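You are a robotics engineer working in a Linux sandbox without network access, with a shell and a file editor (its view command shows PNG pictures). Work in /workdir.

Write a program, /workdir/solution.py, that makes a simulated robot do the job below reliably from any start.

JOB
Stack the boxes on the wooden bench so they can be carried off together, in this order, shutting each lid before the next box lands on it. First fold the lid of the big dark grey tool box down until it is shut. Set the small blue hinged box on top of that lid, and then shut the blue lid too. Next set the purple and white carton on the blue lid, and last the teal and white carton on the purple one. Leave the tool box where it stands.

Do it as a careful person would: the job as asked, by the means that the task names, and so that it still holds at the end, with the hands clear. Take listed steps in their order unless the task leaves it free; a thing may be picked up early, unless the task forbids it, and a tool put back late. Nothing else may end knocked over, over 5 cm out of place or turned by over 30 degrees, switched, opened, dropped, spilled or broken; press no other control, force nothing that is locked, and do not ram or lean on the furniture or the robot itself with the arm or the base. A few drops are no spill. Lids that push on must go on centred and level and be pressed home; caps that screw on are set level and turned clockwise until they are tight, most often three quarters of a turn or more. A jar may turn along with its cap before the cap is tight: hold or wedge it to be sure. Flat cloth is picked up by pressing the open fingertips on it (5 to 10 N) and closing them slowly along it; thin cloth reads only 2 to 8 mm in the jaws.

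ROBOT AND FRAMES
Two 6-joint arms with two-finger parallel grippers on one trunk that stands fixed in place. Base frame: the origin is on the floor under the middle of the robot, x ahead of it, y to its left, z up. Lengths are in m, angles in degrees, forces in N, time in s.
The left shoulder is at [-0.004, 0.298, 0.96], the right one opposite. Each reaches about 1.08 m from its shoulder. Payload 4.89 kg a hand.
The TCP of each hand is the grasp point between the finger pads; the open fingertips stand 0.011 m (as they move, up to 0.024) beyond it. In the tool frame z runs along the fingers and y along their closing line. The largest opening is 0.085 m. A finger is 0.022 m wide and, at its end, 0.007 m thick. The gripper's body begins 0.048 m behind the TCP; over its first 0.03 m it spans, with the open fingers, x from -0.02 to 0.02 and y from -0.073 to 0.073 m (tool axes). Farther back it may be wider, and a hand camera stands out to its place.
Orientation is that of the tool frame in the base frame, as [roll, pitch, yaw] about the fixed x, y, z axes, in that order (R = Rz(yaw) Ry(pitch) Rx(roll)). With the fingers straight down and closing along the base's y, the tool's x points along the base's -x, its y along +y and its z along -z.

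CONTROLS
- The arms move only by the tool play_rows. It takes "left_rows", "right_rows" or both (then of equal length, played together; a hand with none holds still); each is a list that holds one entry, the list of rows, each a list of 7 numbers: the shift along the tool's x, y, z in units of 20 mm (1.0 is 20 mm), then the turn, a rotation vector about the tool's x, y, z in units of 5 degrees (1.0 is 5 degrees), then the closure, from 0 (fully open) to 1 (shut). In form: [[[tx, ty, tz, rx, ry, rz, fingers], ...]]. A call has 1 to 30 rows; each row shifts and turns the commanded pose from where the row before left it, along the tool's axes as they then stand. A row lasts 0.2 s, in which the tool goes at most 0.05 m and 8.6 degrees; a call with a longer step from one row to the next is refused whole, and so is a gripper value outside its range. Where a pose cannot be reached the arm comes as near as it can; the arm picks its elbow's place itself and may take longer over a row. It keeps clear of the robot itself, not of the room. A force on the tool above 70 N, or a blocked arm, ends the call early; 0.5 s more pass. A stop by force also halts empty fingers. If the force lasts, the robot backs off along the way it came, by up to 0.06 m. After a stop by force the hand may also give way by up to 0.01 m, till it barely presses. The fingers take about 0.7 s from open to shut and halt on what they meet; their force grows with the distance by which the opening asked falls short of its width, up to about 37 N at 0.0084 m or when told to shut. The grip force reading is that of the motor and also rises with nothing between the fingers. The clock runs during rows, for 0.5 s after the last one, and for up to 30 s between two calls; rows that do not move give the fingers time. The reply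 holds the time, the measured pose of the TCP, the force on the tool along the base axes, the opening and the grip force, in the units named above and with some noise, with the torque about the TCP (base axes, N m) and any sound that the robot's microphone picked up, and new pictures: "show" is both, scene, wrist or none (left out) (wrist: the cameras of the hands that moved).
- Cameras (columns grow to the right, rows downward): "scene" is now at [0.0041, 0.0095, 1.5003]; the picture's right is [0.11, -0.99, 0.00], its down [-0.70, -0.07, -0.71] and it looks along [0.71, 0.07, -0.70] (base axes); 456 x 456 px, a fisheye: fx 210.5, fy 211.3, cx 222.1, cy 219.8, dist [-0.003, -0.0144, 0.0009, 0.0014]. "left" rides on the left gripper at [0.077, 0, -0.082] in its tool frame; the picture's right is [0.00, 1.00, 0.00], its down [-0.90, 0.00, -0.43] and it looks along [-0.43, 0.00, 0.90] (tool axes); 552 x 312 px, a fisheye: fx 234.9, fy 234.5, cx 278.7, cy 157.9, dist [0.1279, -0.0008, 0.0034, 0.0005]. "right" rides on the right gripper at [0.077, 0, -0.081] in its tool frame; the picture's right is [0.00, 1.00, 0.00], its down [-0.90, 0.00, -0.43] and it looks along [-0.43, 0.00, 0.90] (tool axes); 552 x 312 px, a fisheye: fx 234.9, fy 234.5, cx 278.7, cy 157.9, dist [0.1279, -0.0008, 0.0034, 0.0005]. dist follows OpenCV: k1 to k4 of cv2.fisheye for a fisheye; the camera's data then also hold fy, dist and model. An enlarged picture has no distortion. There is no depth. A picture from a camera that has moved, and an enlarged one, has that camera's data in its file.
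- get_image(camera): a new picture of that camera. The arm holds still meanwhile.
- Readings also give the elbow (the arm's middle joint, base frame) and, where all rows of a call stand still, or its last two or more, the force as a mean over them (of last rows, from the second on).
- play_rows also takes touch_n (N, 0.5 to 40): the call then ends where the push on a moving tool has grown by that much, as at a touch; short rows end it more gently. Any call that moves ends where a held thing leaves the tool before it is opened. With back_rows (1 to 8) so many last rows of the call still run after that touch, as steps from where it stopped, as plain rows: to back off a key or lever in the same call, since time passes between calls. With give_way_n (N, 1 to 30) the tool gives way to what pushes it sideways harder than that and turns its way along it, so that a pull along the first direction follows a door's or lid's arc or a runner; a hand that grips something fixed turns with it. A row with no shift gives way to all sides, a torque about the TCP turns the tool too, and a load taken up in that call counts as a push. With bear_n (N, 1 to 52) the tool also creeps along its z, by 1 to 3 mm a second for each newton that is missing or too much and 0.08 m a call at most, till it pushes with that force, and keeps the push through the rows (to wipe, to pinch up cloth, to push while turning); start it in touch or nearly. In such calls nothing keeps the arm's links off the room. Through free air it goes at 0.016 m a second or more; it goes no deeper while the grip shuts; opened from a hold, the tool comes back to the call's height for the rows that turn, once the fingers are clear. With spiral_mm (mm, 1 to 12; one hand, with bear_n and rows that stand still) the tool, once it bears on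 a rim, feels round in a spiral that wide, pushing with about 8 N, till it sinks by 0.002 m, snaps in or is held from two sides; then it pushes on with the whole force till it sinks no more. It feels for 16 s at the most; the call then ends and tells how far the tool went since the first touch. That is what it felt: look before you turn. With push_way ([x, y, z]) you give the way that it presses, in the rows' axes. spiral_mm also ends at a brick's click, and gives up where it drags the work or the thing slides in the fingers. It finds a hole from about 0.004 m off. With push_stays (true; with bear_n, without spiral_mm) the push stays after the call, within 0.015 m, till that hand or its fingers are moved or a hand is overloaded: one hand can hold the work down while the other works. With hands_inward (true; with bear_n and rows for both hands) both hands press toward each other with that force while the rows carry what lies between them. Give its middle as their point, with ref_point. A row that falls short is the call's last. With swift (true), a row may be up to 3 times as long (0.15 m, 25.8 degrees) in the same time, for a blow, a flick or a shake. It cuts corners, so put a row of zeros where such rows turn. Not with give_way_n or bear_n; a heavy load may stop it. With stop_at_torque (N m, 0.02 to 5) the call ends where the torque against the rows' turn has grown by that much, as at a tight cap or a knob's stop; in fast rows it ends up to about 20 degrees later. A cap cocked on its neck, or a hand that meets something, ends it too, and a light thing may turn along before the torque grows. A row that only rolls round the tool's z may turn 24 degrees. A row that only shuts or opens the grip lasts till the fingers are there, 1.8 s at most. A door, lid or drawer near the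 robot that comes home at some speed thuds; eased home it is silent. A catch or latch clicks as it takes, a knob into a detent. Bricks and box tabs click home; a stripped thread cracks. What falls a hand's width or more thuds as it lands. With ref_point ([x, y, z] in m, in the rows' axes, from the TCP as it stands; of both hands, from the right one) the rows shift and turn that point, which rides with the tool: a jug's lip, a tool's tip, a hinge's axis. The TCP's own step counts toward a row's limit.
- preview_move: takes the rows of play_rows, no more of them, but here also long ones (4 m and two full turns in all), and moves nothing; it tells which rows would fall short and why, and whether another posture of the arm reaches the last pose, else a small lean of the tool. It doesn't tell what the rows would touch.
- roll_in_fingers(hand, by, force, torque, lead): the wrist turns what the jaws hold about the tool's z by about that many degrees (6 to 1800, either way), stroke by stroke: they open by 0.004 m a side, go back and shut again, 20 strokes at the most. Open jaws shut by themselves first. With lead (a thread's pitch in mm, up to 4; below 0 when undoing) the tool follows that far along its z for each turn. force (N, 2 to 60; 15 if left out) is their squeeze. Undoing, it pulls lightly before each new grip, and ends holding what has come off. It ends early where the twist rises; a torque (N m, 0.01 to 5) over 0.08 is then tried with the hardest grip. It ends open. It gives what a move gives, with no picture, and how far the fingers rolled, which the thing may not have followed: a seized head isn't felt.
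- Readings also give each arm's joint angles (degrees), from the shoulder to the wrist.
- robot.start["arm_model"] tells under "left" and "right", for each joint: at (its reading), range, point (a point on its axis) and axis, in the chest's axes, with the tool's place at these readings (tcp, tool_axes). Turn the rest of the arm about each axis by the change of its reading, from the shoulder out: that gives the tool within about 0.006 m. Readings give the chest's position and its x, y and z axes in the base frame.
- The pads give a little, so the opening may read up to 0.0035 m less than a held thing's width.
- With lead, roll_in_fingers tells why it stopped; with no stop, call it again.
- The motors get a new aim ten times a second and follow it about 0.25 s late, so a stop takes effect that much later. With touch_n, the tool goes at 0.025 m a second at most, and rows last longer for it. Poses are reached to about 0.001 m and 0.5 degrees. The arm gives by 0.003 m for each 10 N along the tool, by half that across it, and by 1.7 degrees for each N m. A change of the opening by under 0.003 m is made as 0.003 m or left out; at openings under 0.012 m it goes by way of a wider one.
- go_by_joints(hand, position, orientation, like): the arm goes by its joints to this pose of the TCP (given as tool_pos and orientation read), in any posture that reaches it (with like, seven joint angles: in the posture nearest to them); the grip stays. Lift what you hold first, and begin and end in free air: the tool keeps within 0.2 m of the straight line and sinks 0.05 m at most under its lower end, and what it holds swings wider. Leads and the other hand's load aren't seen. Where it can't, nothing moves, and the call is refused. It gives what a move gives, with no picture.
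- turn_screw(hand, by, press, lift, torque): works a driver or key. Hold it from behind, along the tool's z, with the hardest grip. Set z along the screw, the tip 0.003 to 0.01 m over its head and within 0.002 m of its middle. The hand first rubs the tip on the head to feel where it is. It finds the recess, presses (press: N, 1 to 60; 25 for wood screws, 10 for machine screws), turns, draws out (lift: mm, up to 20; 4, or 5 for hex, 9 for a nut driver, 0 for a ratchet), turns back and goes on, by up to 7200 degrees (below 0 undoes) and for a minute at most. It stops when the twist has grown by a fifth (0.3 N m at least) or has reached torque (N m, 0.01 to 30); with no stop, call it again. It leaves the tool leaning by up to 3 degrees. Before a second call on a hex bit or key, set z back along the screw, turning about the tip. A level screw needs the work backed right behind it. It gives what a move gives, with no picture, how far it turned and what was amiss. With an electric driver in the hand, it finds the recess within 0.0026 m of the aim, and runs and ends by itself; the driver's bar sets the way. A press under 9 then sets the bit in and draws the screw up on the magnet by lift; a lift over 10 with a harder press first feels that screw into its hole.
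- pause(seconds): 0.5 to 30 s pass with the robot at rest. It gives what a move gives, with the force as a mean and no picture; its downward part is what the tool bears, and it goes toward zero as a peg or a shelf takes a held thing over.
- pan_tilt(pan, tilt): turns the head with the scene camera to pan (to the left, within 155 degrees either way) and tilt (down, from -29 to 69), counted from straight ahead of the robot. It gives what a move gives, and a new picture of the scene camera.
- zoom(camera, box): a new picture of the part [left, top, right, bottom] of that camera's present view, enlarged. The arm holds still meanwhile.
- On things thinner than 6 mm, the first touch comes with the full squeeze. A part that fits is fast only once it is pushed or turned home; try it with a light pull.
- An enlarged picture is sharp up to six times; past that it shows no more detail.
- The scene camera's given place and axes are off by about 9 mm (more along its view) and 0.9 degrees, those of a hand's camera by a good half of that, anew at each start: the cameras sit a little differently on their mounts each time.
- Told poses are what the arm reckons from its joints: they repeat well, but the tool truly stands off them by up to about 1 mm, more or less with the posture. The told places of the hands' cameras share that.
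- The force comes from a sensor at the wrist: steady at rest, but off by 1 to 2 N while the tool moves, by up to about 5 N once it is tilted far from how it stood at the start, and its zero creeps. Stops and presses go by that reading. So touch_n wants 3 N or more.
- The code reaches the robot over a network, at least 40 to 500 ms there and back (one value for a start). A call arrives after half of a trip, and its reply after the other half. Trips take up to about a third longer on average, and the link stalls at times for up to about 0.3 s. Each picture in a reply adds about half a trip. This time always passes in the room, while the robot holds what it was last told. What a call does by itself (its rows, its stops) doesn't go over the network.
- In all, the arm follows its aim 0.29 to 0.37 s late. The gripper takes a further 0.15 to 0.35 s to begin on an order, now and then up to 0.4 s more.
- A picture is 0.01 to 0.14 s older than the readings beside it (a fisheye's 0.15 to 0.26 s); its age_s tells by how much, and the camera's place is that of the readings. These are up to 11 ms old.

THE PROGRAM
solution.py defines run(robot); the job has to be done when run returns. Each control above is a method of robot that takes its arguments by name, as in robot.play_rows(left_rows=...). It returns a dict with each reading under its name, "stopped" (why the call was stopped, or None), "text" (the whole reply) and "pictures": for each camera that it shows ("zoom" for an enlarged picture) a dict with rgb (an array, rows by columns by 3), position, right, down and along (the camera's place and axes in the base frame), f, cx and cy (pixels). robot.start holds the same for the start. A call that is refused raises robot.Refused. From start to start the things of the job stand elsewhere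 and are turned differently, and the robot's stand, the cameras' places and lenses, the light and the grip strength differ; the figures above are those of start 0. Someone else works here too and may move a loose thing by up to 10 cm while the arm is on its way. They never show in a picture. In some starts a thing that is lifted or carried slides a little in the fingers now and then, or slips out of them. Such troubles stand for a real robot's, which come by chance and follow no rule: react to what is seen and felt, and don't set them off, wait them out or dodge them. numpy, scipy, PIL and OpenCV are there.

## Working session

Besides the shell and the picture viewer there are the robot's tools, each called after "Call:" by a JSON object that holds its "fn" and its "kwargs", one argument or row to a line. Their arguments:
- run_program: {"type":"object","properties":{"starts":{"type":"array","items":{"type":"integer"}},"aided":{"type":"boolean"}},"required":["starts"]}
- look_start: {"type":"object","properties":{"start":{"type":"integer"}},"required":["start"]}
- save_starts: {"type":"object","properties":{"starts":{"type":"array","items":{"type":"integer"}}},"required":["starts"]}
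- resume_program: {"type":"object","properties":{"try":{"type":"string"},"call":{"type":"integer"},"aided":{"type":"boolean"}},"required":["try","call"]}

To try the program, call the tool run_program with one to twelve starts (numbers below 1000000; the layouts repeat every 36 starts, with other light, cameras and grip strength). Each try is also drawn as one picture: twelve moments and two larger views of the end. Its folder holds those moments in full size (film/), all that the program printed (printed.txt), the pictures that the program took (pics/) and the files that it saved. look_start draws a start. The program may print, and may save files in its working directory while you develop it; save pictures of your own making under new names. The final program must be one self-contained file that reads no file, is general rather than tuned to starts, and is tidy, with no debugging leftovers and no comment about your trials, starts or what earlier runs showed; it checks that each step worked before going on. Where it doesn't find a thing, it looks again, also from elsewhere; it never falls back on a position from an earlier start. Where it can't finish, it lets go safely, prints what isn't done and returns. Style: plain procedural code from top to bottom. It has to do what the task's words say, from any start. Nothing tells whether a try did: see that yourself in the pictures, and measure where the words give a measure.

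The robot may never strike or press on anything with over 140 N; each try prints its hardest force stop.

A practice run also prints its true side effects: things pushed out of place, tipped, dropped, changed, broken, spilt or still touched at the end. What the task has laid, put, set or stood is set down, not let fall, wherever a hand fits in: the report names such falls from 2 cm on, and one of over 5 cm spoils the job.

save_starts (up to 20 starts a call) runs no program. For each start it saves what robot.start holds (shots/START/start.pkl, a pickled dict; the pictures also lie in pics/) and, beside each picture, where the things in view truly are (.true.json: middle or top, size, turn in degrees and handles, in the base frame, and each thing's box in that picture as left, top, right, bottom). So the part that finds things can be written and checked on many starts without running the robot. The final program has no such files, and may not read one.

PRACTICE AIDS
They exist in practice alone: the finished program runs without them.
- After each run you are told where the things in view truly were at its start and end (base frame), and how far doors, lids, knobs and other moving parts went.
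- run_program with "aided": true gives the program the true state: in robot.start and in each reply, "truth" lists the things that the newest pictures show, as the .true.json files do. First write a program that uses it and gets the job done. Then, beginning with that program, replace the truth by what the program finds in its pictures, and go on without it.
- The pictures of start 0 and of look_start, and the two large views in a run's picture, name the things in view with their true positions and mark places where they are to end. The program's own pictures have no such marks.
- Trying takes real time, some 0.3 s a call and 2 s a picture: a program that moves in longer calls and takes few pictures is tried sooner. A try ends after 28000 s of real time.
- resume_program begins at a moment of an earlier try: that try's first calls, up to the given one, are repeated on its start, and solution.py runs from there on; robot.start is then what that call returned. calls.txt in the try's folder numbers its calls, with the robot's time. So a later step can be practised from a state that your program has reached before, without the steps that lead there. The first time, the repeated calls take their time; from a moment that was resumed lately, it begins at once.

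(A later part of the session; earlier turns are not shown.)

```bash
            return pose((values * spread)[:3], spin((values * spread)[3:]))

        def misses(values):
            pixels = project(dict(view, eye=view['eye'] @ correction(values)), points)
            return np.append(map_coordinates(outside, pixels.T[::-1], order=1, mode='nearest') / 0.7, values)

        result = least_squares(misses, np.zeros(6), loss='soft_l1', f_scale=2)
        if np.abs(result.fun[:len(edge)]).max() < 3:
            state['correction'][hand] = correction(result.x)
            return
EOF
sed -i 's/^from scipy.optimize import least_squares, minimize/from scipy.ndimage import map_coordinates\nfrom scipy.optimize import least_squares, minimize/' src/10_head.py
sed -i "s/^SIZE = {TOOL_BOX/ORDER = [TOOL_BOX, BLUE_BOX, PURPLE, TEAL]\nSIZE = {TOOL_BOX/" src/15_things.py
cat > src/45_find.py <<'EOF'


# ---------------------------------------------------------------- finding things

def region(x0, x1, y0, y1, z0=BENCH_Z, z1=BENCH_Z + 0.1):
    return np.array([[x, y, z] for x in (x0, x1) for y in (y0, y1) for z in (z0, z1)])


def head_views(state):
    """The bench from the head, in three parts, with the hands aside."""
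    for hand in SIDE:
        park(state, hand)
    return [look(state, 'scene', points) for points in
            (region(0.58, 1.0, -0.3, 0.42, z1=1.05), region(0.56, 1.1, 0.1, 0.8), region(0.58, 1.05, -0.75, -0.1))]


def spot(state, views, name):
    """Note where the views show the thing. Returns whether they do."""
    T, quality, seen = max((search(state, view, name) for view in views), key=lambda found: found[1] * min(1, found[2] + 0.4))
    if quality > 0.6:
        state['at'][name] = T
    return quality > 0.6


def viewpoints(state, hand, points, distance, blocks):
    """Tool poses from which the hand's camera sees the points, the best first, each from another side."""
    target = points.mean(axis=0)
    ahead = np.degrees(np.arctan2(target[1] - SIDE[hand] * SHOULDER[1], target[0]))
    sight, options = unit([-0.2, 0, 1]), []
    for heading, lean, roll, far in itertools.product((0, -35, 35, -70, 70), (0, 15, 30, 45), range(-135, 181, 45), (1, 1.25)):
        R = pointing(ahead + heading, lean, roll)
        eye = target - R @ sight * distance * far
        tool = pose(eye - R @ state['seat'][hand][:3, 3], R)
        if (lean or not heading) and joints_for(hand, tool, 25.0) is not None:
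            slant = np.degrees(np.arccos(-(R @ sight)[2]))
            screened = 0.01 - min(0.01, sight_gap(eye, points, blocks))
            options.append((abs(slant - 22) + abs(roll) / 25 + 30 * far + 3000 * screened, eye, tool))
    used = []
    for _, eye, tool in sorted(options, key=lambda option: option[0]):
        if all(np.linalg.norm(eye - other) > 0.3 * distance for other in used) \
                and clearance(hand, [tool], OPEN, obstacles(state)) > 0.03:
            used.append(eye)
            yield tool


def inspect(state, hand, name):
    """Measure the thing by the hand's camera, near where it was last seen. Returns whether it is there."""
    x, y, z = SIZE[name]
    use(state, hand)
    for attempt in range(3):
        T = state['at'][name]
        height = z if name == TOOL_BOX else top_of(name) if not state['lid'].get(name, 0) else 0.09
        distance = 0.13 + 1.25 * max(x, y) + 0.07 * attempt * (name not in HINGE)
        choices = list(itertools.islice(viewpoints(state, hand, apply(T, ring(x, y, height)), distance,
                                                   obstacles(state, [name])), attempt + 1))
        if not choices:
            return False
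        travel(state, hand, choices[-1])
        wide = 0.06 + 0.06 * attempt
        view = look(state, hand, apply(T, np.vstack([ring(x + wide, y + wide, 0), ring(x + wide, y + wide, height)])))
        found, quality, seen = search(state, view, name)
        if quality > 0.6:
            state['at'][name] = found
        if quality > 0.78 and seen > 0.6:
            for other in (PURPLE, TEAL):
                if other != name and other not in state['done']:
                    found, quality, seen = search(state, view, other)
                    if quality > 0.78 and (seen > 0.8 or other not in state['at']):
                        state['at'][other] = found
            map_clutter(state, view)
            return True
    return False


def find(state, hand, name):
    """Measure the thing, looking for it from the head and over the whole bench if need be."""
    if name in state['at'] and inspect(state, hand, name):
        return
    state['at'].pop(name, None)
    if spot(state, head_views(state), name) and inspect(state, nearer_hand(state, name), name):
        return
    x, y = state['at'][TOOL_BOX][:2, 3]
    for place in ((x + 0.2, y + 0.16), (x + 0.05, y + 0.4), (x + 0.2, y - 0.12), (x, y - 0.42), (x - 0.12, y)):
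        hand = 'left' if place[1] >= y else 'right'
        points = ring(0.03, 0.03, BENCH_Z + 0.045) + [*place, 0]
        use(state, hand)
        for tool in itertools.islice(viewpoints(state, hand, points, 0.36, obstacles(state, [name])), 2):
            travel(state, hand, tool)
            view = look(state, hand, ring(0.2, 0.2, BENCH_Z) + [*place, 0])
            if spot(state, [view], name) and inspect(state, nearer_hand(state, name), name):
                return
    raise Unfinished('the %s is not to be found' % name)


def nearer_hand(state, name):
    return 'left' if state['at'][name][1, 3] > state['at'][TOOL_BOX][1, 3] - 0.1 else 'right'


def survey(state):
    """Calibrate the cameras and note where the things and the furniture stand."""
    state['lens']['scene'] = state['robot'].pan_tilt(pan=0, tilt=33)['pictures']['scene']
    for hand in SIDE:
        calibrate(state, hand)
        park(state, hand)
    views = head_views(state)
    if not spot(state, views, TOOL_BOX):
        state['at'][TOOL_BOX] = standing(0.78, 0, 0)
    rough = state['at'][TOOL_BOX]
    if not inspect(state, 'left', TOOL_BOX):
        raise Unfinished('the tool box is not to be found')

    # The tool box is now known exactly, and tells how far the head's camera is off.
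    shift, quality, _ = fit_thing(state, views[0], TOOL_BOX, coloured(views[0], TOOL_BOX),
                                  lambda v: shifted(state['at'][TOOL_BOX], v),
                                  [rough[:3, 3] - state['at'][TOOL_BOX][:3, 3]], [0.01, 0.01, 0.01])
    if quality > 0.75:
        state['correction']['scene'] = pose(-shift @ views[0]['eye'][:3, :3])
        views = [dict(view, eye=shifted(view['eye'], -shift)) for view in views]
    for name in ORDER[1:]:
        if name not in state['at']:
            spot(state, views, name)
    for view in views:
        map_clutter(state, view)

    # The green chest and, farther back, a shelf stand behind the things.
    green = np.argwhere(morph(coloured(views[2], 'chest'), cv2.MORPH_OPEN, 3))[:, ::-1]
    if len(green) > 500:
        front = np.percentile(on_plane(views[2], green, BENCH_Z)[:, 0], 0.5)
        green = np.argwhere(morph(coloured(views[0], 'chest'), cv2.MORPH_OPEN, 3))[:, ::-1]
        state['furniture'] = [BENCH, block(np.eye(4), [front - 0.025, -0.9, 0], [1.6, -0.06, 1.27]),
                              block(np.eye(4), [front + 0.09, -0.06, 1.08], [1.6, 1.5, 1.45])]
EOF
sed -i 's/^import numpy as np/import itertools\n\nimport numpy as np/' src/10_head.py
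cat > src/60_lids.py <<'EOF'


# ---------------------------------------------------------------- the lids

def fingertip_poses(hand, point, blocks, touched):
    """Tool poses that put the shut fingertips on a level surface at the point, the more upright first."""
    ahead = np.degrees(np.arctan2(point[1] - SIDE[hand] * SHOULDER[1], point[0]))
    for lean, heading, roll in itertools.product(range(0, 56, 5), (0, -20, 20, -40, 40, -60, 60), (0, 180)):
        T = backed(pose(point + UP * 0.008 * np.sin(np.radians(lean)), pointing(ahead + heading, lean, roll)), tip_ahead(0))
        if (lean or not heading) and joints_for(hand, T, 22.0) is not None \
                and clearance(hand, [shifted(T, UP * 0.03), T], 0, blocks, touched) > 0.005:
            yield T


def press_lid(state, hand, name, x, y):
    """Press the lid home at x, y of the box's frame. Returns whether it then lies at its shut height."""
    T = state['at'][name]
    own = blocks_of(name, T)
    shut = next(fingertip_poses(hand, apply(T, [x, y, top_of(name)]), obstacles(state, [name]) + own[2:], own[:2]), None)
    if shut is None:
        raise Unfinished('the lid of the %s is out of reach' % name)
    travel(state, hand, shifted(shut, UP * 0.03), 0)
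    for push in (5, 12, 24, 40):
        slide(state, hand, shifted(shut, UP * -0.02), step=0.003, touch_n=push)
        slide(state, hand, shifted(shut, UP * 0.014))
        if 'click' in state['heard']:
            break
    touched = slide(state, hand, shifted(shut, UP * -0.008), step=0.002, touch_n=3)
    height = measured(state, hand)[2, 3] - shut[2, 3]
    slide(state, hand, shifted(shut, UP * 0.03))
    return bool(touched) and abs(height) < (0.006 if 'click' in state['heard'] else 0.0025)


def rim_pose(T, angle, lean, width=None, out=0.0):
    """The left hand on the front wall of the tool box's lid, with the wall's edge on its lower finger."""
    edge = apply(T @ lid_frame(TOOL_BOX, angle), [-0.204 - out, 0.062, 0])
    R = T[:3, :3] @ pointing(0, lean, -90)
    if width is None:
        askew = np.radians(180 - lean - angle)
        width = 0.004 * np.cos(askew) + 0.014 * max(0.0, np.sin(askew))
    return pose(edge + np.sign(R[2, 1]) * R[:, 1] * width / 2 + R[:, 2] * (0.014 - tip_ahead(width)), R)


def fold_tool_lid(state):
    """Pinch the lid's front wall and draw it past its balance, then let it down on the lower finger."""
    hand, T = 'left', state['at'][TOOL_BOX]
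    stations = np.array([(LID_OPEN, 78), (96, 82), (87, 87), (78, 90), (68, 90), (57, 90)])
    start = rim_pose(T, *stations[0])
    travel(state, hand, backed(start, 0.08), 0.04)
    stopped = slide(state, hand, start, step=0.005, touch_n=5)
    rest(state, hand)
    free = force(state, hand)
    if not stopped:
        rest(state, hand, 0, 5)
    if stopped or not 0.0015 < opening(state, hand) < 0.012:
        rest(state, hand, 0.04)
        slide(state, hand, backed(start, 0.08))
        return False

    # A light push toward the hinge keeps the box from being lifted or dragged.
    out = 0.0
    for before, after in zip([stations[0], *stations], stations):
        rest(state, hand, rows=2)
        outward = -(T @ lid_frame(TOOL_BOX, before[0]))[:3, 0]
        out += np.clip(((force(state, hand) - free) @ outward - 4) * 0.00025, -0.003, 0.003)
        play(state, hand, [rim_pose(T, *(before + (after - before) * k / 4), out=out) for k in range(1, 5)])
    for lean, width in ((90, 0.014), (85, 0.018), (78, 0.025), (70, 0.035), (62, 0.05), (60, OPEN)):
        play(state, hand, between(state['aim'][hand], rim_pose(T, 57, lean, width, out), 0.004), width)
    way = [rim_pose(T, angle, lean, OPEN, out) for angle, lean, out in
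           ((45, 58, 0.002), (30, 55, 0.007), (20, 52, 0.007), (12, 50, 0.007), (7, 50, 0.007))]
    slide(state, hand, *way, step=0.008)
    slide(state, hand, shifted(way[-1], T[:3, 0] * -0.03), step=0.002)
    slide(state, hand, backed(shifted(way[-1], T[:3, 0] * -0.06), 0.04))
    return True


def find_handle(state, hand):
    """Measure the shut tool box by the dark handle on its lid. Returns whether that is seen."""
    T, top = state['at'][TOOL_BOX], top_of(TOOL_BOX)
    bar = np.vstack([ring(0.0095, 0.084, top, 0.004), ring(0.0095, 0.076, top + HANDLE[2], 0.004)])
    for tool in itertools.islice(viewpoints(state, hand, apply(T, ring(0.03, 0.09, top + 0.025)), 0.24,
                                            obstacles(state, [TOOL_BOX])), 3):
        travel(state, hand, tool)
        view = look(state, hand, apply(T, ring(0.06, 0.125, top)))
        value = view['hsv'][..., 2].copy()
        pixel = np.linalg.norm(view['eye'][:3, 3] - apply(T, [0, 0, top])) / view['f']
        hidden = covered(state, view, [])
        mask = (value < 0.72 * morph(value, cv2.MORPH_CLOSE, 0.045 / pixel)) & ~hidden
        mask = morph(mask & (paint(view, [apply(T, ring(0.06, 0.125, top))]) > 0), cv2.MORPH_OPEN, 0.003 / pixel) > 0
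        starts = [[T[0, 3] + dx, T[1, 3], yaw_of(T)] for dx in np.arange(-0.04, 0.041, 0.01)]
        values, quality, seen = fit(view, mask, hidden, [bar], lambda v: standing(*v), starts, [0.005, 0.008, 3])
        if quality > 0.6 and seen > 0.9:
            state['at'][TOOL_BOX] = standing(*values)
            return True
    return False


def shut_tool_box(state):
    hand = 'left'
    use(state, hand)
    state['heard'] = ''
    for attempt in range(3):
        if state['lid'][TOOL_BOX] and fold_tool_lid(state):
            state['furniture'].append(blocks_of(TOOL_BOX, state['at'][TOOL_BOX], LID_OPEN)[1])
            state['lid'][TOOL_BOX] = 0.0
            folded = find_handle(state, hand)
            state['furniture'].pop()
            state['lid'][TOOL_BOX] = 0.0 if folded else LID_OPEN
        if state['lid'][TOOL_BOX]:
            if not inspect(state, hand, TOOL_BOX):
                break
        elif press_lid(state, hand, TOOL_BOX, -0.08, 0.03) and find_handle(state, hand):
            return
    raise Unfinished('the lid of the tool box does not shut')


def fold_blue_lid(state):
    """Take the side of the lid loosely between the fingers and roll it down about its hinge."""
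    hand, T, width = 'right', state['at'][BLUE_BOX], LID_DEPTH[BLUE_BOX] + 0.018
    near = -np.sign(T[0, 1])
    blocks = obstacles(state, [BLUE_BOX]) + blocks_of(BLUE_BOX, T)[:1]
    for camera in (1, -1):
        axes = np.column_stack([[camera, 0, 0], [0, 0, camera * near], [0, -near, 0]])
        hold = backed(pose([-0.108, near * (SIZE[BLUE_BOX][1] - 0.018), LID_DEPTH[BLUE_BOX] / 2], axes), tip_ahead(width))
        arc = [T @ lid_frame(BLUE_BOX, angle) @ hold for angle in np.linspace(LID_OPEN, 14, 23)]
        if clearance(hand, [backed(arc[0], 0.06), *arc, backed(arc[-1], 0.06)], width, blocks) > 0:
            travel(state, hand, backed(arc[0], 0.06), width)
            if not slide(state, hand, arc[0], step=0.005, touch_n=4):
                play(state, hand, arc)
            slide(state, hand, backed(state['aim'][hand], 0.025), step=0.002)
            slide(state, hand, backed(state['aim'][hand], 0.045))
            return
    raise Unfinished('the lid of the blue box is out of reach')


def shut_blue_box(state):
    hand = 'right'
    use(state, hand)
    state['heard'] = ''
    for attempt in range(3):
        if state['lid'][BLUE_BOX]:
            fold_blue_lid(state)
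            state['furniture'].append(blocks_of(BLUE_BOX, state['at'][BLUE_BOX], LID_OPEN)[1])
            state['lid'][BLUE_BOX] = 0.0
            folded = inspect(state, hand, BLUE_BOX)
            state['furniture'].pop()
            state['lid'][BLUE_BOX] = 0.0 if folded else LID_OPEN
        if state['lid'][BLUE_BOX]:
            if not inspect(state, hand, BLUE_BOX):
                break
            continue
        # Press where the tool box's lid still bears the blue box.
        middle = apply(inverse(state['at'][TOOL_BOX]), state['at'][BLUE_BOX][:3, 3])
        if press_lid(state, hand, BLUE_BOX, abs(middle[1]) - 0.182, 0) and inspect(state, hand, BLUE_BOX):
            return
    raise Unfinished('the lid of the blue box does not shut')
EOF
cat > src/70_stack.py <<'EOF'


# ---------------------------------------------------------------- stacking

def stack_goals(state, name):
    """Poses on the stack for the thing, the better first."""
    below = ORDER[ORDER.index(name) - 1]
    top = state['at'][below] @ pose(UP * top_of(below))
    if name == BLUE_BOX:
        return [top @ standing(0, -HANDLE[1] - SIZE[name][0] - 0.004, 90, 0)]
    turns = (0, 15, -15, 30, -30) if name == TEAL else (90, 75, 60, 45, 0)
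    inward = 0.012 if name == PURPLE else 0
    return [top @ standing(inward, 0, yaw + half, 0) for yaw in turns for half in (0, 180)]


def in_place(state, name):
    """Whether the thing was last seen standing well on the one before it."""
    below = ORDER[ORDER.index(name) - 1]
    T = inverse(state['at'][below] @ pose(UP * top_of(below))) @ state['at'][name]
    x, y, z = T[:3, 3]
    if name == BLUE_BOX:
        return abs(z) < 0.01 and abs(x) < 0.02 and -0.168 < y < -0.149 and abs(wrap(yaw_of(T) - 90)) < 8
    return abs(z) < 0.01 and (np.hypot(x, y) < 0.012 if name == TEAL else -0.008 < x < 0.035 and abs(y) < 0.04)


def clutter_gap(state, name, poses):
    """How near the thing comes to the tools on the bench at these poses."""
    points = BENCH_GRID[state['clutter'] > 0]
    if not len(points):
        return 1.0
    return gap(np.column_stack([points, np.zeros(len(points))]), [blocks_of(name, T)[0] for T in poses])


def free_spots(state, hand, name, yaws):
    """Free poses on the bench, the nearer first, from which one grip takes the thing to the stack."""
    blocks, box, load = obstacles(state, [name]), state['at'][TOOL_BOX], skin(name, LID_OPEN)
    goals = stack_goals(state, name)
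    serving = [grip for grip in grips(name) if any(grip_fits(hand, name, goal, grip, blocks) for goal in goals)][:8]
    places = [apply(box, [x, SIDE[hand] * y, 0]) for x in np.arange(-0.04, 0.15, 0.03) for y in np.arange(0.29, 0.6, 0.03)]
    for x, y, _ in sorted(places, key=lambda p: np.linalg.norm(p - state['at'][name][:3, 3])):
        for yaw in yaws:
            T = standing(x, y, yaw)
            if gap(swept(load, [T]), blocks[1:]) > 0.045 and clutter_gap(state, name, [T]) > 0.03 and all(
                    any(grip_fits(hand, name, near, grip, blocks) for grip in serving)
                    for near in (T, standing(x + 0.012, y, yaw + 12), standing(x + 0.012, y, yaw - 12))):
                yield T


def take(state, hand, name, grip):
    """Close the hand on the thing. Returns False, with the hand open and clear, where that fails."""
    T, loose = state['at'][name], LOOSE_WIDTH[name]
    travel(state, hand, backed(T @ grip, APPROACH), loose)
    view = look(state, hand, apply(T, np.vstack(solids(name, LID_OPEN)) * [1.4, 1.4, 1]))
    values, quality, _ = fit_thing(state, view, name, coloured(view, name), lambda v: standing(*v, T[2, 3]),
                                   [[*T[:2, 3], yaw_of(T)]], [0.006, 0.006, 4])
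    now = standing(*values, T[2, 3])
    distance, angle = difference(T, now)
    if quality < 0.75 or distance > 0.012 or angle > 8:
        return False
    if name != BLUE_BOX and joints_for(hand, now @ grip) is not None:
        T = state['at'][name] = now
    slide(state, hand, backed(T @ grip, APPROACH - 0.01))
    slide(state, hand, T @ grip, step=0.005, touch_n=5)
    if difference(state['aim'][hand], T @ grip)[0] < 0.008:
        rest(state, hand, 0 if name == BLUE_BOX else HELD_WIDTH[name] - 0.003, 5)
        if holding(state, hand, name):
            return True
    let_go(state, hand, name)
    return False


def holding(state, hand, name):
    width = opening(state, hand)
    if name == BLUE_BOX:
        return 0.0008 < width < 0.012
    return abs(width - HELD_WIDTH[name]) < 0.005 and state['reply'][hand + '_grasp_force'] > 4


def let_go(state, hand, name):
    rest(state, hand, LOOSE_WIDTH[name], 4)
    slide(state, hand, backed(state['aim'][hand], APPROACH), step=0.01)


def grip_seen(state, hand, name, grip):
    """The grip as the hand's camera shows it, or None where the thing is not in the hand."""
    view = look(state, hand, apply(state['aim'][hand] @ inverse(grip), np.vstack(solids(name, LID_OPEN)) * 1.2))
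    tool = measured(state, hand)

    def place(v):
        return tool @ pose([v[0], 0, v[1]], turn('y', v[2]) @ turn('x', v[3] * (name == BLUE_BOX))) @ inverse(grip)

    values, quality, _ = fit_thing(state, view, name, coloured(view, name), place,
                                   [[0, 0, pitch, 0] for pitch in (0, -12, 12)], [0.005, 0.005, 5, 3])
    return inverse(place(values)) @ tool if quality > 0.7 else None


def carry(state, hand, name, goal, grip, path):
    """Take the thing to the goal and set it down there. Its pose is then noted, but not yet measured."""
    if not take(state, hand, name, grip):
        return
    stopped = slide(state, hand, *[T @ grip for T in path], step=0.026)
    if not stopped:
        grip_seen(state, hand, name, grip)
        slide(state, hand, shifted(goal @ grip, UP * 0.012), step=0.006)
        slide(state, hand, shifted(goal @ grip, UP * -0.012), step=0.002, touch_n=4)
    state['at'][name] = goal
    let_go(state, hand, name)


def drag(state, hand, name):
    """Draw a carton that cannot be gripped into the open, with the fingertips on its top."""
    T, load = state['at'][name], skin(name)
    blocks, own = obstacles(state, [name]), blocks_of(name, T)
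    touches = list(fingertip_poses(hand, apply(T, UP * top_of(name)), blocks, own))
    room = min(0.02, gap(swept(load, [T]), blocks[1:]) - 0.002), min(0.015, clutter_gap(state, name, [T]) - 0.004)
    for goal in itertools.islice(free_spots(state, hand, name, [yaw_of(T)]), 12):
        shift = goal[:3, 3] - T[:3, 3]
        for via in (shift * k for k in ([0.5, 0.5, 0], [0.2, 0.6, 0], [0, 0.6, 0], [0, 1, 0], [0.6, 0, 0], [1, 0, 0])):
            path = through([T, shifted(T, via), goal], 0.008)
            if gap(swept(load, path), blocks[1:]) < room[0] or clutter_gap(state, name, path) < room[1]:
                continue
            for touch in touches:
                tools = [step @ inverse(T) @ touch for step in path]
                if clearance(hand, tools[::2], 0, blocks) > 0.005:
                    travel(state, hand, shifted(touch, UP * 0.03), 0)
                    if slide(state, hand, shifted(touch, UP * -0.006), step=0.003, touch_n=3):
                        offset = state['aim'][hand][:3, 3] - touch[:3, 3]
                        play(state, hand, [shifted(tool, offset) for tool in tools], bear_n=5,
                             push_way=[float(v) for v in -touch[2, :3]])
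                        state['at'][name] = goal
                    state['aim'][hand] = measured(state, hand)
                    slide(state, hand, shifted(state['aim'][hand], UP * 0.03))
                    return
    raise Unfinished('the %s can neither be gripped nor drawn out' % name)


def stack(state, name):
    """Put the thing on the one before it, by way of a better place on the bench if need be."""
    hand = nearer_hand(state, name) if name in state['at'] else 'left'
    for attempt in range(9):
        find(state, hand, name)
        if in_place(state, name):
            return
        hand = nearer_hand(state, name)
        use(state, hand)
        T, blocks = state['at'][name], obstacles(state, [name])
        plan = plan_carry(hand, name, T, stack_goals(state, name), blocks)
        if plan is None:
            yaws = sorted(range(0, 360, 20), key=lambda yaw: abs(wrap(yaw - yaw_of(T))))
            plan = plan_carry(hand, name, T, itertools.islice(free_spots(state, hand, name, yaws), 60), blocks)
        if plan:
            carry(state, hand, name, *plan)
        elif name != BLUE_BOX:
            drag(state, hand, name)
        else:
            break
    raise Unfinished('the %s could not be put in its place' % name)


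def first_state(robot):
    pictures = robot.start['pictures']
    state = {'robot': robot, 'reply': robot.start, 'heard': '', 'done': [], 'at': {},
             'lid': {TOOL_BOX: LID_OPEN, BLUE_BOX: LID_OPEN}, 'clutter': np.zeros(len(BENCH_GRID), np.uint8),
             'furniture': [BENCH, block(np.eye(4), [0.92, -0.9, 0], [1.6, 1.5, 1.27])],
             'lens': dict(pictures), 'correction': {camera: np.eye(4) for camera in pictures}}
    state['aim'] = {hand: measured(state, hand) for hand in SIDE}
    state['width'] = {hand: OPEN for hand in SIDE}
    state['seat'] = {hand: inverse(state['aim'][hand]) @ camera_pose(pictures[hand]) for hand in SIDE}
    return state


def run(robot):
    state = first_state(robot)
    try:
        survey(state)
        shut_tool_box(state)
        stack(state, BLUE_BOX)
        shut_blue_box(state)
        for name in (PURPLE, TEAL):
            stack(state, name)
            state['done'].append(name)
        for hand in SIDE:
            park(state, hand)
        print('done')
    except Unfinished as why:
        print('Not done:', why)
EOF
python3 - <<'EOF'
s=open('/workdir/src/15_things.py').read()
s=s.replace("def blocks_of(","BENCH = block(np.eye(4), [0.5, -1.0, 0.5], [1.6, 1.5, BENCH_Z])\n\n\ndef blocks_of(")
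open('/workdir/src/15_things.py','w').write(s)
s=open('/workdir/src/50_plan.py').read()
s=s.replace("    for goal in goals:\n        for grip in usable:","    for goal in goals if usable else ():\n        for grip in usable:")
open('/workdir/src/50_plan.py','w').write(s)
EOF
cat > dev/hooks.py <<'EOF'


# ================= development hooks (not part of the final program)
import pickle, time as _time, traceback
LOG = []
TRUTH = {}
NAME = {PURPLE: 'staple carton', TEAL: 'anchor carton', BLUE_BOX: 'lunch box', TOOL_BOX: 'tool box'}
_S = {}
def _note(reply):
    for t in reply.get('truth') or []:
        TRUTH[t['name']] = t
class _Robot:
    def __init__(self, robot): self.r = robot; self.start = robot.start; self.Refused = robot.Refused; self.n = 0; _note(robot.start)
    def __getattr__(self, k):
        f = getattr(self.r, k)
        def g(**kw):
            reply = f(**kw); _note(reply); self.n += 1
            if k == 'play_rows' and reply['stopped'] and 'changed by as much' not in reply['stopped']: _p('   STOP', reply['stopped'][:150])
            heard = [l for l in reply['text'].split('\n') if l.startswith('heard')]
            if heard: _p('   ', heard)
            return reply
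        return g
_out = open('trace.txt', 'w')
def _p(*a):
    s = _S.get('state')
    print('%3d %5.0f' % (s['robot'].n, s['reply']['time']) if s else '', *a, file=_out, flush=True)
def _true(name):
    t = TRUTH.get(NAME[name])
    if t is None: return None
    return np.array([*t['centre'][:2], t['foot_top_z'][0], t['yaw'] + (90 if name in HINGE else 0), t['tilt']])
def _err(name, T):
    t = _true(name)
    if T is None: return 'none'
    s = '(%.3f %.3f %.3f %.0f)' % (*T[:3, 3], yaw_of(T))
    tilt = np.degrees(np.arccos(min(1, T[2, 2])))
    mid = apply(T, UP * SIZE[name][2] / 2)
    if t is not None: s += ' err %.1f %.1f %.1f yaw %.1f tilt %.0f/%d' % (*((mid[:2] - t[:2]) * 1000), (mid[2] - TRUTH[NAME[name]]['centre'][2]) * 1000, wrap(yaw_of(T) - t[3]), tilt, t[4])
    return s
def _wrap(fname, after):
    f = globals()[fname]
    def g(*a, **kw):
        t0 = _time.process_time(); r = f(*a, **kw); after(r, _time.process_time() - t0, *a, **kw); return r
    globals()[fname] = g
def _keep(r, dt, state, camera, points):
    LOG.append({'n': state['robot'].n, 'camera': camera, 'view': {k: v for k, v in r.items() if k not in ('hsv', 'rgb')}, 'jpg': cv2.imencode('.png', r['rgb'])[1], 'truth': {k: dict(v) for k, v in TRUTH.items()},
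                'at': dict(state['at']), 'lid': dict(state['lid']), 'tool': None if camera == 'scene' else measured(state, camera), 'by': traceback.extract_stack()[-3].name})
_wrap('look', _keep)
def _fit(r, dt, view, mask, hidden, parts, place, *a, **k):
    by = [f.name for f in traceback.extract_stack()]
    LOG[-1].setdefault('fits', []).append((place(r[0]), parts, r[1], r[2]))
    if 'search' not in by: _p('   fit', [b for b in by if b not in ('g', 'fit_thing', '_fit')][-1], np.round(r[0], 4), 'q %.2f s %.2f' % r[1:])
_wrap('fit', _fit)
_wrap('search', lambda r, dt, s, v, n: r[0] is not None and _p('   search', n, _err(n, r[0]), 'q %.2f s %.2f %.1fs' % (r[1], r[2], dt)))
_wrap('calibrate', lambda r, dt, s, h: _p('calibrate', h, np.round(s['correction'][h][:3, 3] * 1000, 1)))
_wrap('inspect', lambda r, dt, s, h, n: _p('inspect', h, n, r))
_wrap('find_handle', lambda r, dt, s, h: _p('handle', r, _err(TOOL_BOX, s['at'][TOOL_BOX])))
_wrap('press_lid', lambda r, dt, s, h, n, x, y: _p('press', n, r, [t['now'] for k, t in TRUTH.items() if 'lid' in k]))
_wrap('fold_tool_lid', lambda r, dt, s: _p('fold tool', r, _err(TOOL_BOX, s['at'][TOOL_BOX]), [t['now'] for k, t in TRUTH.items() if 'lid' in k]))
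_wrap('fold_blue_lid', lambda r, dt, s: _p('fold blue', _err(BLUE_BOX, s['at'][BLUE_BOX]), [t['now'] for k, t in TRUTH.items() if 'lid' in k]))
_wrap('plan_carry', lambda r, dt, h, n, *a: _p('plan', h, n, r and ('goal (%.3f %.3f %.3f %.0f) grip (%.2f %.2f) lean %.0f' % (*r[0][:3, 3], yaw_of(r[0]), *r[1][:2, 3], np.degrees(np.arccos(-r[1][2, 2])))), '%.1fs' % dt))
_wrap('take', lambda r, dt, s, h, n, g: _p('take', n, r, 'w', opening(s, h), s['reply'][h + '_grasp_force'], _err(n, measured(s, h) @ inverse(g))))
_wrap('grip_seen', lambda r, dt, s, h, n, g: _p('in hand', 'w', opening(s, h), s['reply'][h + '_grasp_force'], 'nominal', _err(n, measured(s, h) @ inverse(g)), '| seen', _err(n, None if r is None else measured(s, h) @ inverse(r))))
_wrap('carry', lambda r, dt, s, h, n, *a: _p('carried', n, _err(n, s['at'][n])))
_wrap('drag', lambda r, dt, s, h, n: _p('dragged', n, _err(n, s['at'][n]), '%.1fs' % dt))
_wrap('survey', lambda r, dt, s: _p('survey', [(n, _err(n, T)) for n, T in s['at'].items()], 'scene', np.round(s['correction']['scene'][:3, 3] * 1000)))
def _first(r, dt, robot): _S['state'] = r
_wrap('first_state', _first)
_run = run
def run(robot):
    try:
        _run(_Robot(robot))
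    finally:
        s = _S['state']
        _p('end', [(n, _true(n)) for n in ORDER])
        pickle.dump(LOG, open('log.pkl', 'wb')); pickle.dump({k: v for k, v in s.items() if k not in ('robot', 'reply')}, open('state.pkl', 'wb'))
EOF
cat > build.sh <<'EOF'
#!/bin/sh
cd /workdir
cat src/*.py > final.py
if [ "$1" = final ]; then cp final.py solution.py; else cat final.py dev/hooks.py $1 > solution.py; fi
python3 -m py_compile solution.py && python3 -m pyflakes final.py 2>/dev/null
wc -l final.py
EOF
chmod +x build.sh; ./build.sh
```

```text
1183 final.py
```

Call:
{"fn": "run_program", "kwargs": {
  "starts": [2],
  "aided": true
}}

```text
start 2: the program ran to its end; ended at 252 s after 125 calls; force stops 0; side effects: none; picture: runs/013_start2/film.png
truly, at the start (base frame, m): second tool box lid middle [0.961, 0.1, 1.117], turned to 105.0 degrees (shut 0.0, open 105.0); lunch box middle [0.744, -0.411, 0.921], turned 128.0 degrees; lunch box lid middle [0.656, -0.48, 1.01], turned to 105.0 degrees (shut 0.0, open 105.0); staple carton middle [0.637, 0.391, 0.922], turned 162.0 degrees; anchor carton middle [0.68, 0.546, 0.922], turned 13.0 degrees
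truly, at the end (base frame, m): second tool box lid middle [0.784, 0.1, 1.067], turned to -0.0 degrees (shut 0.0, open 105.0); lunch box middle [0.744, -0.411, 0.921], turned 128.0 degrees; lunch box lid middle [0.656, -0.48, 1.01], turned to 105.0 degrees (shut 0.0, open 105.0); staple carton middle [0.637, 0.391, 0.922], turned 162.0 degrees; anchor carton middle [0.68, 0.546, 0.922], turned 13.0 degrees; bottom fitting chest drawer middle [1.012, -0.4, 0.959], slid to 0.0 (shut 0.0, open 0.215); third fitting chest drawer middle [1.016, -0.4, 1.041], slid to 0.0 (shut 0.0, open 0.215); second fitting chest drawer middle [1.016, -0.4, 1.111], slid to 0.0 (shut 0.0, open 0.215); top fitting chest drawer middle [1.016, -0.4, 1.18], slid to 0.0 (shut 0.0, open 0.215)
truly, parts that move: second tool box lid turns from 0 (shut) to 105 (open) degrees: 105 at the start, -0 to 105 on the way, -0 at the end; lunch box lid turns from 0 (shut) to 105 (open) degrees: 105 at the start, 105 to 105 on the way, 105 at the end; key blank drawer slides from 0 (shut) to 160 (open) mm: -0 at the start, -0 to -0 on the way, -0 at the end; cord cleat drawer slides from 0 (shut) to 160 (open) mm: 0 at the start, 0 to 0 on the way, 0 at the end; mending plate drawer slides from 0 (shut) to 160 (open) mm: -0 at the start, -0 to -0 on the way, -0 at the end; closet rod socket drawer slides from 0 (shut) to 160 (open) mm: 0 at the start, 0 to 0 on the way, 0 at the end; stair button drawer slides from 0 (shut) to 160 (open) mm: 0 at the start, 0 to 0 on the way, 0 at the end; top fitting chest drawer slides from 0 (shut) to 215 (open) mm: 0 at the start, 0 to 0 on the way, 0 at the end
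Not done: the blue box could not be put in its place
```

```bash
cd /workdir; cat build.sh; wc -l src/*.py dev/hooks.py; cat runs/013_start2/trace.txt | head -100
```

```text
#!/bin/sh
cd /workdir
cat src/*.py > final.py
if [ "$1" = final ]; then cp final.py solution.py; else cat final.py dev/hooks.py $1 > solution.py; fi
python3 -m py_compile solution.py && python3 -m pyflakes final.py 2>/dev/null
wc -l final.py
   96 src/10_head.py
   88 src/15_things.py
  116 src/20_arm.py
  106 src/30_move.py
  220 src/40_see.py
  131 src/45_find.py
   84 src/50_plan.py
  156 src/60_lids.py
  186 src/70_stack.py
   75 dev/hooks.py
 1258 total
  4     6 calibrate left [-1.7  1.5  0.8]
  8    15 calibrate right [0.9 2.  2.8]
 12    18    search tool box (0.798 0.095 0.900 0) q 0.90 s 1.00 0.0s
 12    18    search tool box (0.799 0.099 0.900 0) q 0.90 s 0.50 0.0s
 15    25    search tool box (0.789 0.099 0.900 -0) err 3.1 -1.4 0.5 yaw -0.4 tilt 0/0 q 0.93 s 1.00 0.1s
 15    25    search purple carton (0.634 0.394 0.900 158) err -2.6 2.5 0.5 yaw -3.8 tilt 0/0 q 0.86 s 0.62 0.1s
 15    25 inspect left tool box True
 15    25    fit survey [-0.0003 -0.0053  0.0073] q 0.87 s 1.00
 15    25    search blue box (0.757 -0.423 0.900 -143) err 12.9 -12.4 0.5 yaw -0.8 tilt 0/0 q 0.95 s 0.42 0.1s
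 15    25    search blue box (1.243 0.657 0.900 -72) err 499.2 1067.5 0.5 yaw 69.5 tilt 0/0 q 0.12 s 1.00 0.1s
 15    25    search blue box (0.756 -0.421 0.900 -140) err 12.4 -10.4 0.5 yaw 1.9 tilt 0/0 q 0.89 s 1.00 0.1s
 15    25    search teal carton (0.677 0.540 0.900 16) err -2.7 -5.7 0.5 yaw 2.5 tilt 0/0 q 0.72 s 1.00 0.1s
 15    25    search teal carton (0.678 0.541 0.900 15) err -2.3 -5.4 0.5 yaw 1.7 tilt 0/0 q 0.72 s 1.00 0.2s
 15    25 survey [('tool box', '(0.789 0.099 0.900 -0) err 3.1 -1.4 0.5 yaw -0.4 tilt 0/0'), ('purple carton', '(0.634 0.394 0.900 158) err -2.6 2.5 0.5 yaw -3.8 tilt 0/0'), ('blue box', '(0.756 -0.421 0.900 -140) err 12.4 -10.4 0.5 yaw 1.9 tilt 0/0'), ('teal carton', '(0.677 0.540 0.900 16) err -2.7 -5.7 0.5 yaw 2.5 tilt 0/0')] scene [-5.  6.  4.]
 40    73 fold tool True (0.789 0.099 0.900 -0) err 4.1 -1.4 -0.5 yaw -0.4 tilt 0/0 [2.3, 105.0]
 43    78    fit find_handle [ 0.7908  0.0981 -1.4278] q 0.78 s 1.00
 43    78 handle True (0.791 0.098 0.900 -1) err 5.8 -1.9 -0.5 yaw -1.4 tilt 0/0
 45    81     ['heard: click']
 48    88 press tool box True [-0.0, 105.0]
 51    91    fit find_handle [ 0.7866  0.099  -1.1291] q 0.80 s 1.00
 51    91 handle True (0.787 0.099 0.900 -1) err 1.6 -1.0 -0.5 yaw -1.1 tilt 0/0
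 56   103    search blue box (0.744 -0.414 0.900 -142) err -0.5 -2.9 0.5 yaw -0.0 tilt 0/0 q 0.98 s 0.72 0.1s
 56   103 inspect right blue box True
 56   103 plan right blue box goal (0.784 -0.059 1.079 89) grip (0.02 0.10) lean 0 0.1s
 61   113    fit take [   0.7456   -0.4104 -142.1961] q 0.52 s 0.79
 61   113 take blue box False w 0.0349 0.0 (0.744 -0.414 0.955 -142) err 0.5 -2.8 55.8 yaw -0.3 tilt 0/0
 61   113 carried blue box (0.744 -0.414 0.900 -142) err -0.5 -2.9 0.5 yaw -0.0 tilt 0/0
 65   122    search blue box (0.744 -0.414 0.900 -142) err -0.3 -3.4 0.5 yaw -0.1 tilt 0/0 q 0.98 s 0.75 0.1s
 65   122 inspect right blue box True
 65   122 plan right blue box goal (0.784 -0.059 1.079 89) grip (0.02 0.10) lean 0 0.1s
 69   130    fit take [   0.7453   -0.41   -142.2001] q 0.52 s 0.78
 69   130 take blue box False w 0.0349 0.0 (0.745 -0.414 0.955 -142) err 1.1 -3.4 55.3 yaw -0.3 tilt 0/0
 69   130 carried blue box (0.744 -0.414 0.900 -142) err -0.3 -3.4 0.5 yaw -0.1 tilt 0/0
 73   139    search blue box (0.744 -0.414 0.900 -142) err -0.3 -3.3 0.5 yaw -0.2 tilt 0/0 q 0.98 s 0.75 0.1s
 73   139 inspect right blue box True
 73   139 plan right blue box goal (0.784 -0.059 1.079 89) grip (0.02 0.10) lean 0 0.1s
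 77   148    fit take [   0.7456   -0.4103 -142.3934] q 0.53 s 0.77
 77   148 take blue box False w 0.0352 0.1 (0.744 -0.415 0.955 -142) err 0.3 -4.0 55.2 yaw -0.2 tilt 0/0
 77   148 carried blue box (0.744 -0.414 0.900 -142) err -0.3 -3.3 0.5 yaw -0.2 tilt 0/0
 81   157    search blue box (0.744 -0.415 0.900 -142) err -0.5 -3.6 0.5 yaw -0.2 tilt 0/0 q 0.98 s 0.75 0.1s
 81   157 inspect right blue box True
 81   157 plan right blue box goal (0.784 -0.059 1.079 89) grip (0.02 0.10) lean 0 0.1s
 85   165    fit take [   0.7451   -0.4101 -142.1577] q 0.53 s 0.77
 85   165 take blue box False w 0.0349 0.1 (0.744 -0.415 0.955 -142) err 0.3 -4.3 55.2 yaw -0.4 tilt 0/0
 85   165 carried blue box (0.744 -0.415 0.900 -142) err -0.5 -3.6 0.5 yaw -0.2 tilt 0/0
 89   174    search blue box (0.744 -0.414 0.900 -142) err -0.2 -3.4 0.5 yaw -0.2 tilt 0/0 q 0.98 s 0.75 0.1s
 89   174 inspect right blue box True
 89   174 plan right blue box goal (0.784 -0.059 1.079 89) grip (0.02 0.10) lean 0 0.1s
 93   183    fit take [   0.7454   -0.4101 -142.3507] q 0.53 s 0.77
 93   183 take blue box False w 0.0352 0.1 (0.745 -0.415 0.954 -143) err 0.8 -4.0 54.4 yaw -0.5 tilt 0/0
 93   183 carried blue box (0.744 -0.414 0.900 -142) err -0.2 -3.4 0.5 yaw -0.2 tilt 0/0
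 97   191    search blue box (0.744 -0.414 0.900 -142) err -0.2 -3.4 0.5 yaw -0.1 tilt 0/0 q 0.98 s 0.75 0.1s
 97   191 inspect right blue box True
 97   191 plan right blue box goal (0.784 -0.059 1.079 89) grip (0.02 0.10) lean 0 0.1s
101   200    fit take [   0.7459   -0.4099 -142.3561] q 0.53 s 0.77
101   200 take blue box False w 0.0349 0.1 (0.745 -0.415 0.954 -142) err 0.5 -4.3 54.9 yaw -0.2 tilt 0/0
101   200 carried blue box (0.744 -0.414 0.900 -142) err -0.2 -3.4 0.5 yaw -0.1 tilt 0/0
105   209    search blue box (0.744 -0.415 0.900 -142) err -0.5 -3.6 0.5 yaw -0.1 tilt 0/0 q 0.98 s 0.75 0.1s
105   209 inspect right blue box True
105   209 plan right blue box goal (0.784 -0.059 1.079 89) grip (0.02 0.10) lean 0 0.1s
109   217    fit take [   0.7454   -0.41   -142.3812] q 0.53 s 0.77
109   217 take blue box False w 0.0349 0.1 (0.745 -0.415 0.954 -143) err 0.6 -4.1 54.7 yaw -0.6 tilt 0/0
109   217 carried blue box (0.744 -0.415 0.900 -142) err -0.5 -3.6 0.5 yaw -0.1 tilt 0/0
113   226    search blue box (0.744 -0.414 0.900 -142) err -0.2 -3.1 0.5 yaw -0.1 tilt 0/0 q 0.98 s 0.75 0.1s
113   226 inspect right blue box True
113   226 plan right blue box goal (0.784 -0.059 1.079 89) grip (0.02 0.10) lean 0 0.1s
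117   235    fit take [   0.7451   -0.4103 -142.3588] q 0.52 s 0.77
117   235 take blue box False w 0.0352 0.1 (0.745 -0.414 0.953 -143) err 1.2 -3.3 53.9 yaw -0.5 tilt 0/0
117   235 carried blue box (0.744 -0.414 0.900 -142) err -0.2 -3.1 0.5 yaw -0.1 tilt 0/0
121   243    search blue box (0.743 -0.414 0.900 -142) err -0.5 -3.4 0.5 yaw -0.2 tilt 0/0 q 0.98 s 0.75 0.1s
121   243 inspect right blue box True
121   243 plan right blue box goal (0.784 -0.059 1.079 89) grip (0.02 0.10) lean 0 0.1s
125   252    fit take [   0.7457   -0.4102 -142.3487] q 0.53 s 0.76
125   252 take blue box False w 0.0349 0.0 (0.745 -0.415 0.954 -142) err 0.6 -3.8 54.4 yaw -0.4 tilt 0/0
125   252 carried blue box (0.743 -0.414 0.900 -142) err -0.5 -3.4 0.5 yaw -0.2 tilt 0/0
125   252 end [('tool box', array([0.785, 0.1  , 0.9  , 0.   , 0.   ])), ('blue box', array([  0.744,  -0.411,   0.9  , 218.   ,   0.   ])), ('purple carton', array([  0.637,   0.391,   0.9  , 162.   ,   0.   ])), ('teal carton', array([ 0.68 ,  0.546,  0.9  , 13.   ,  0.   ]))]
```

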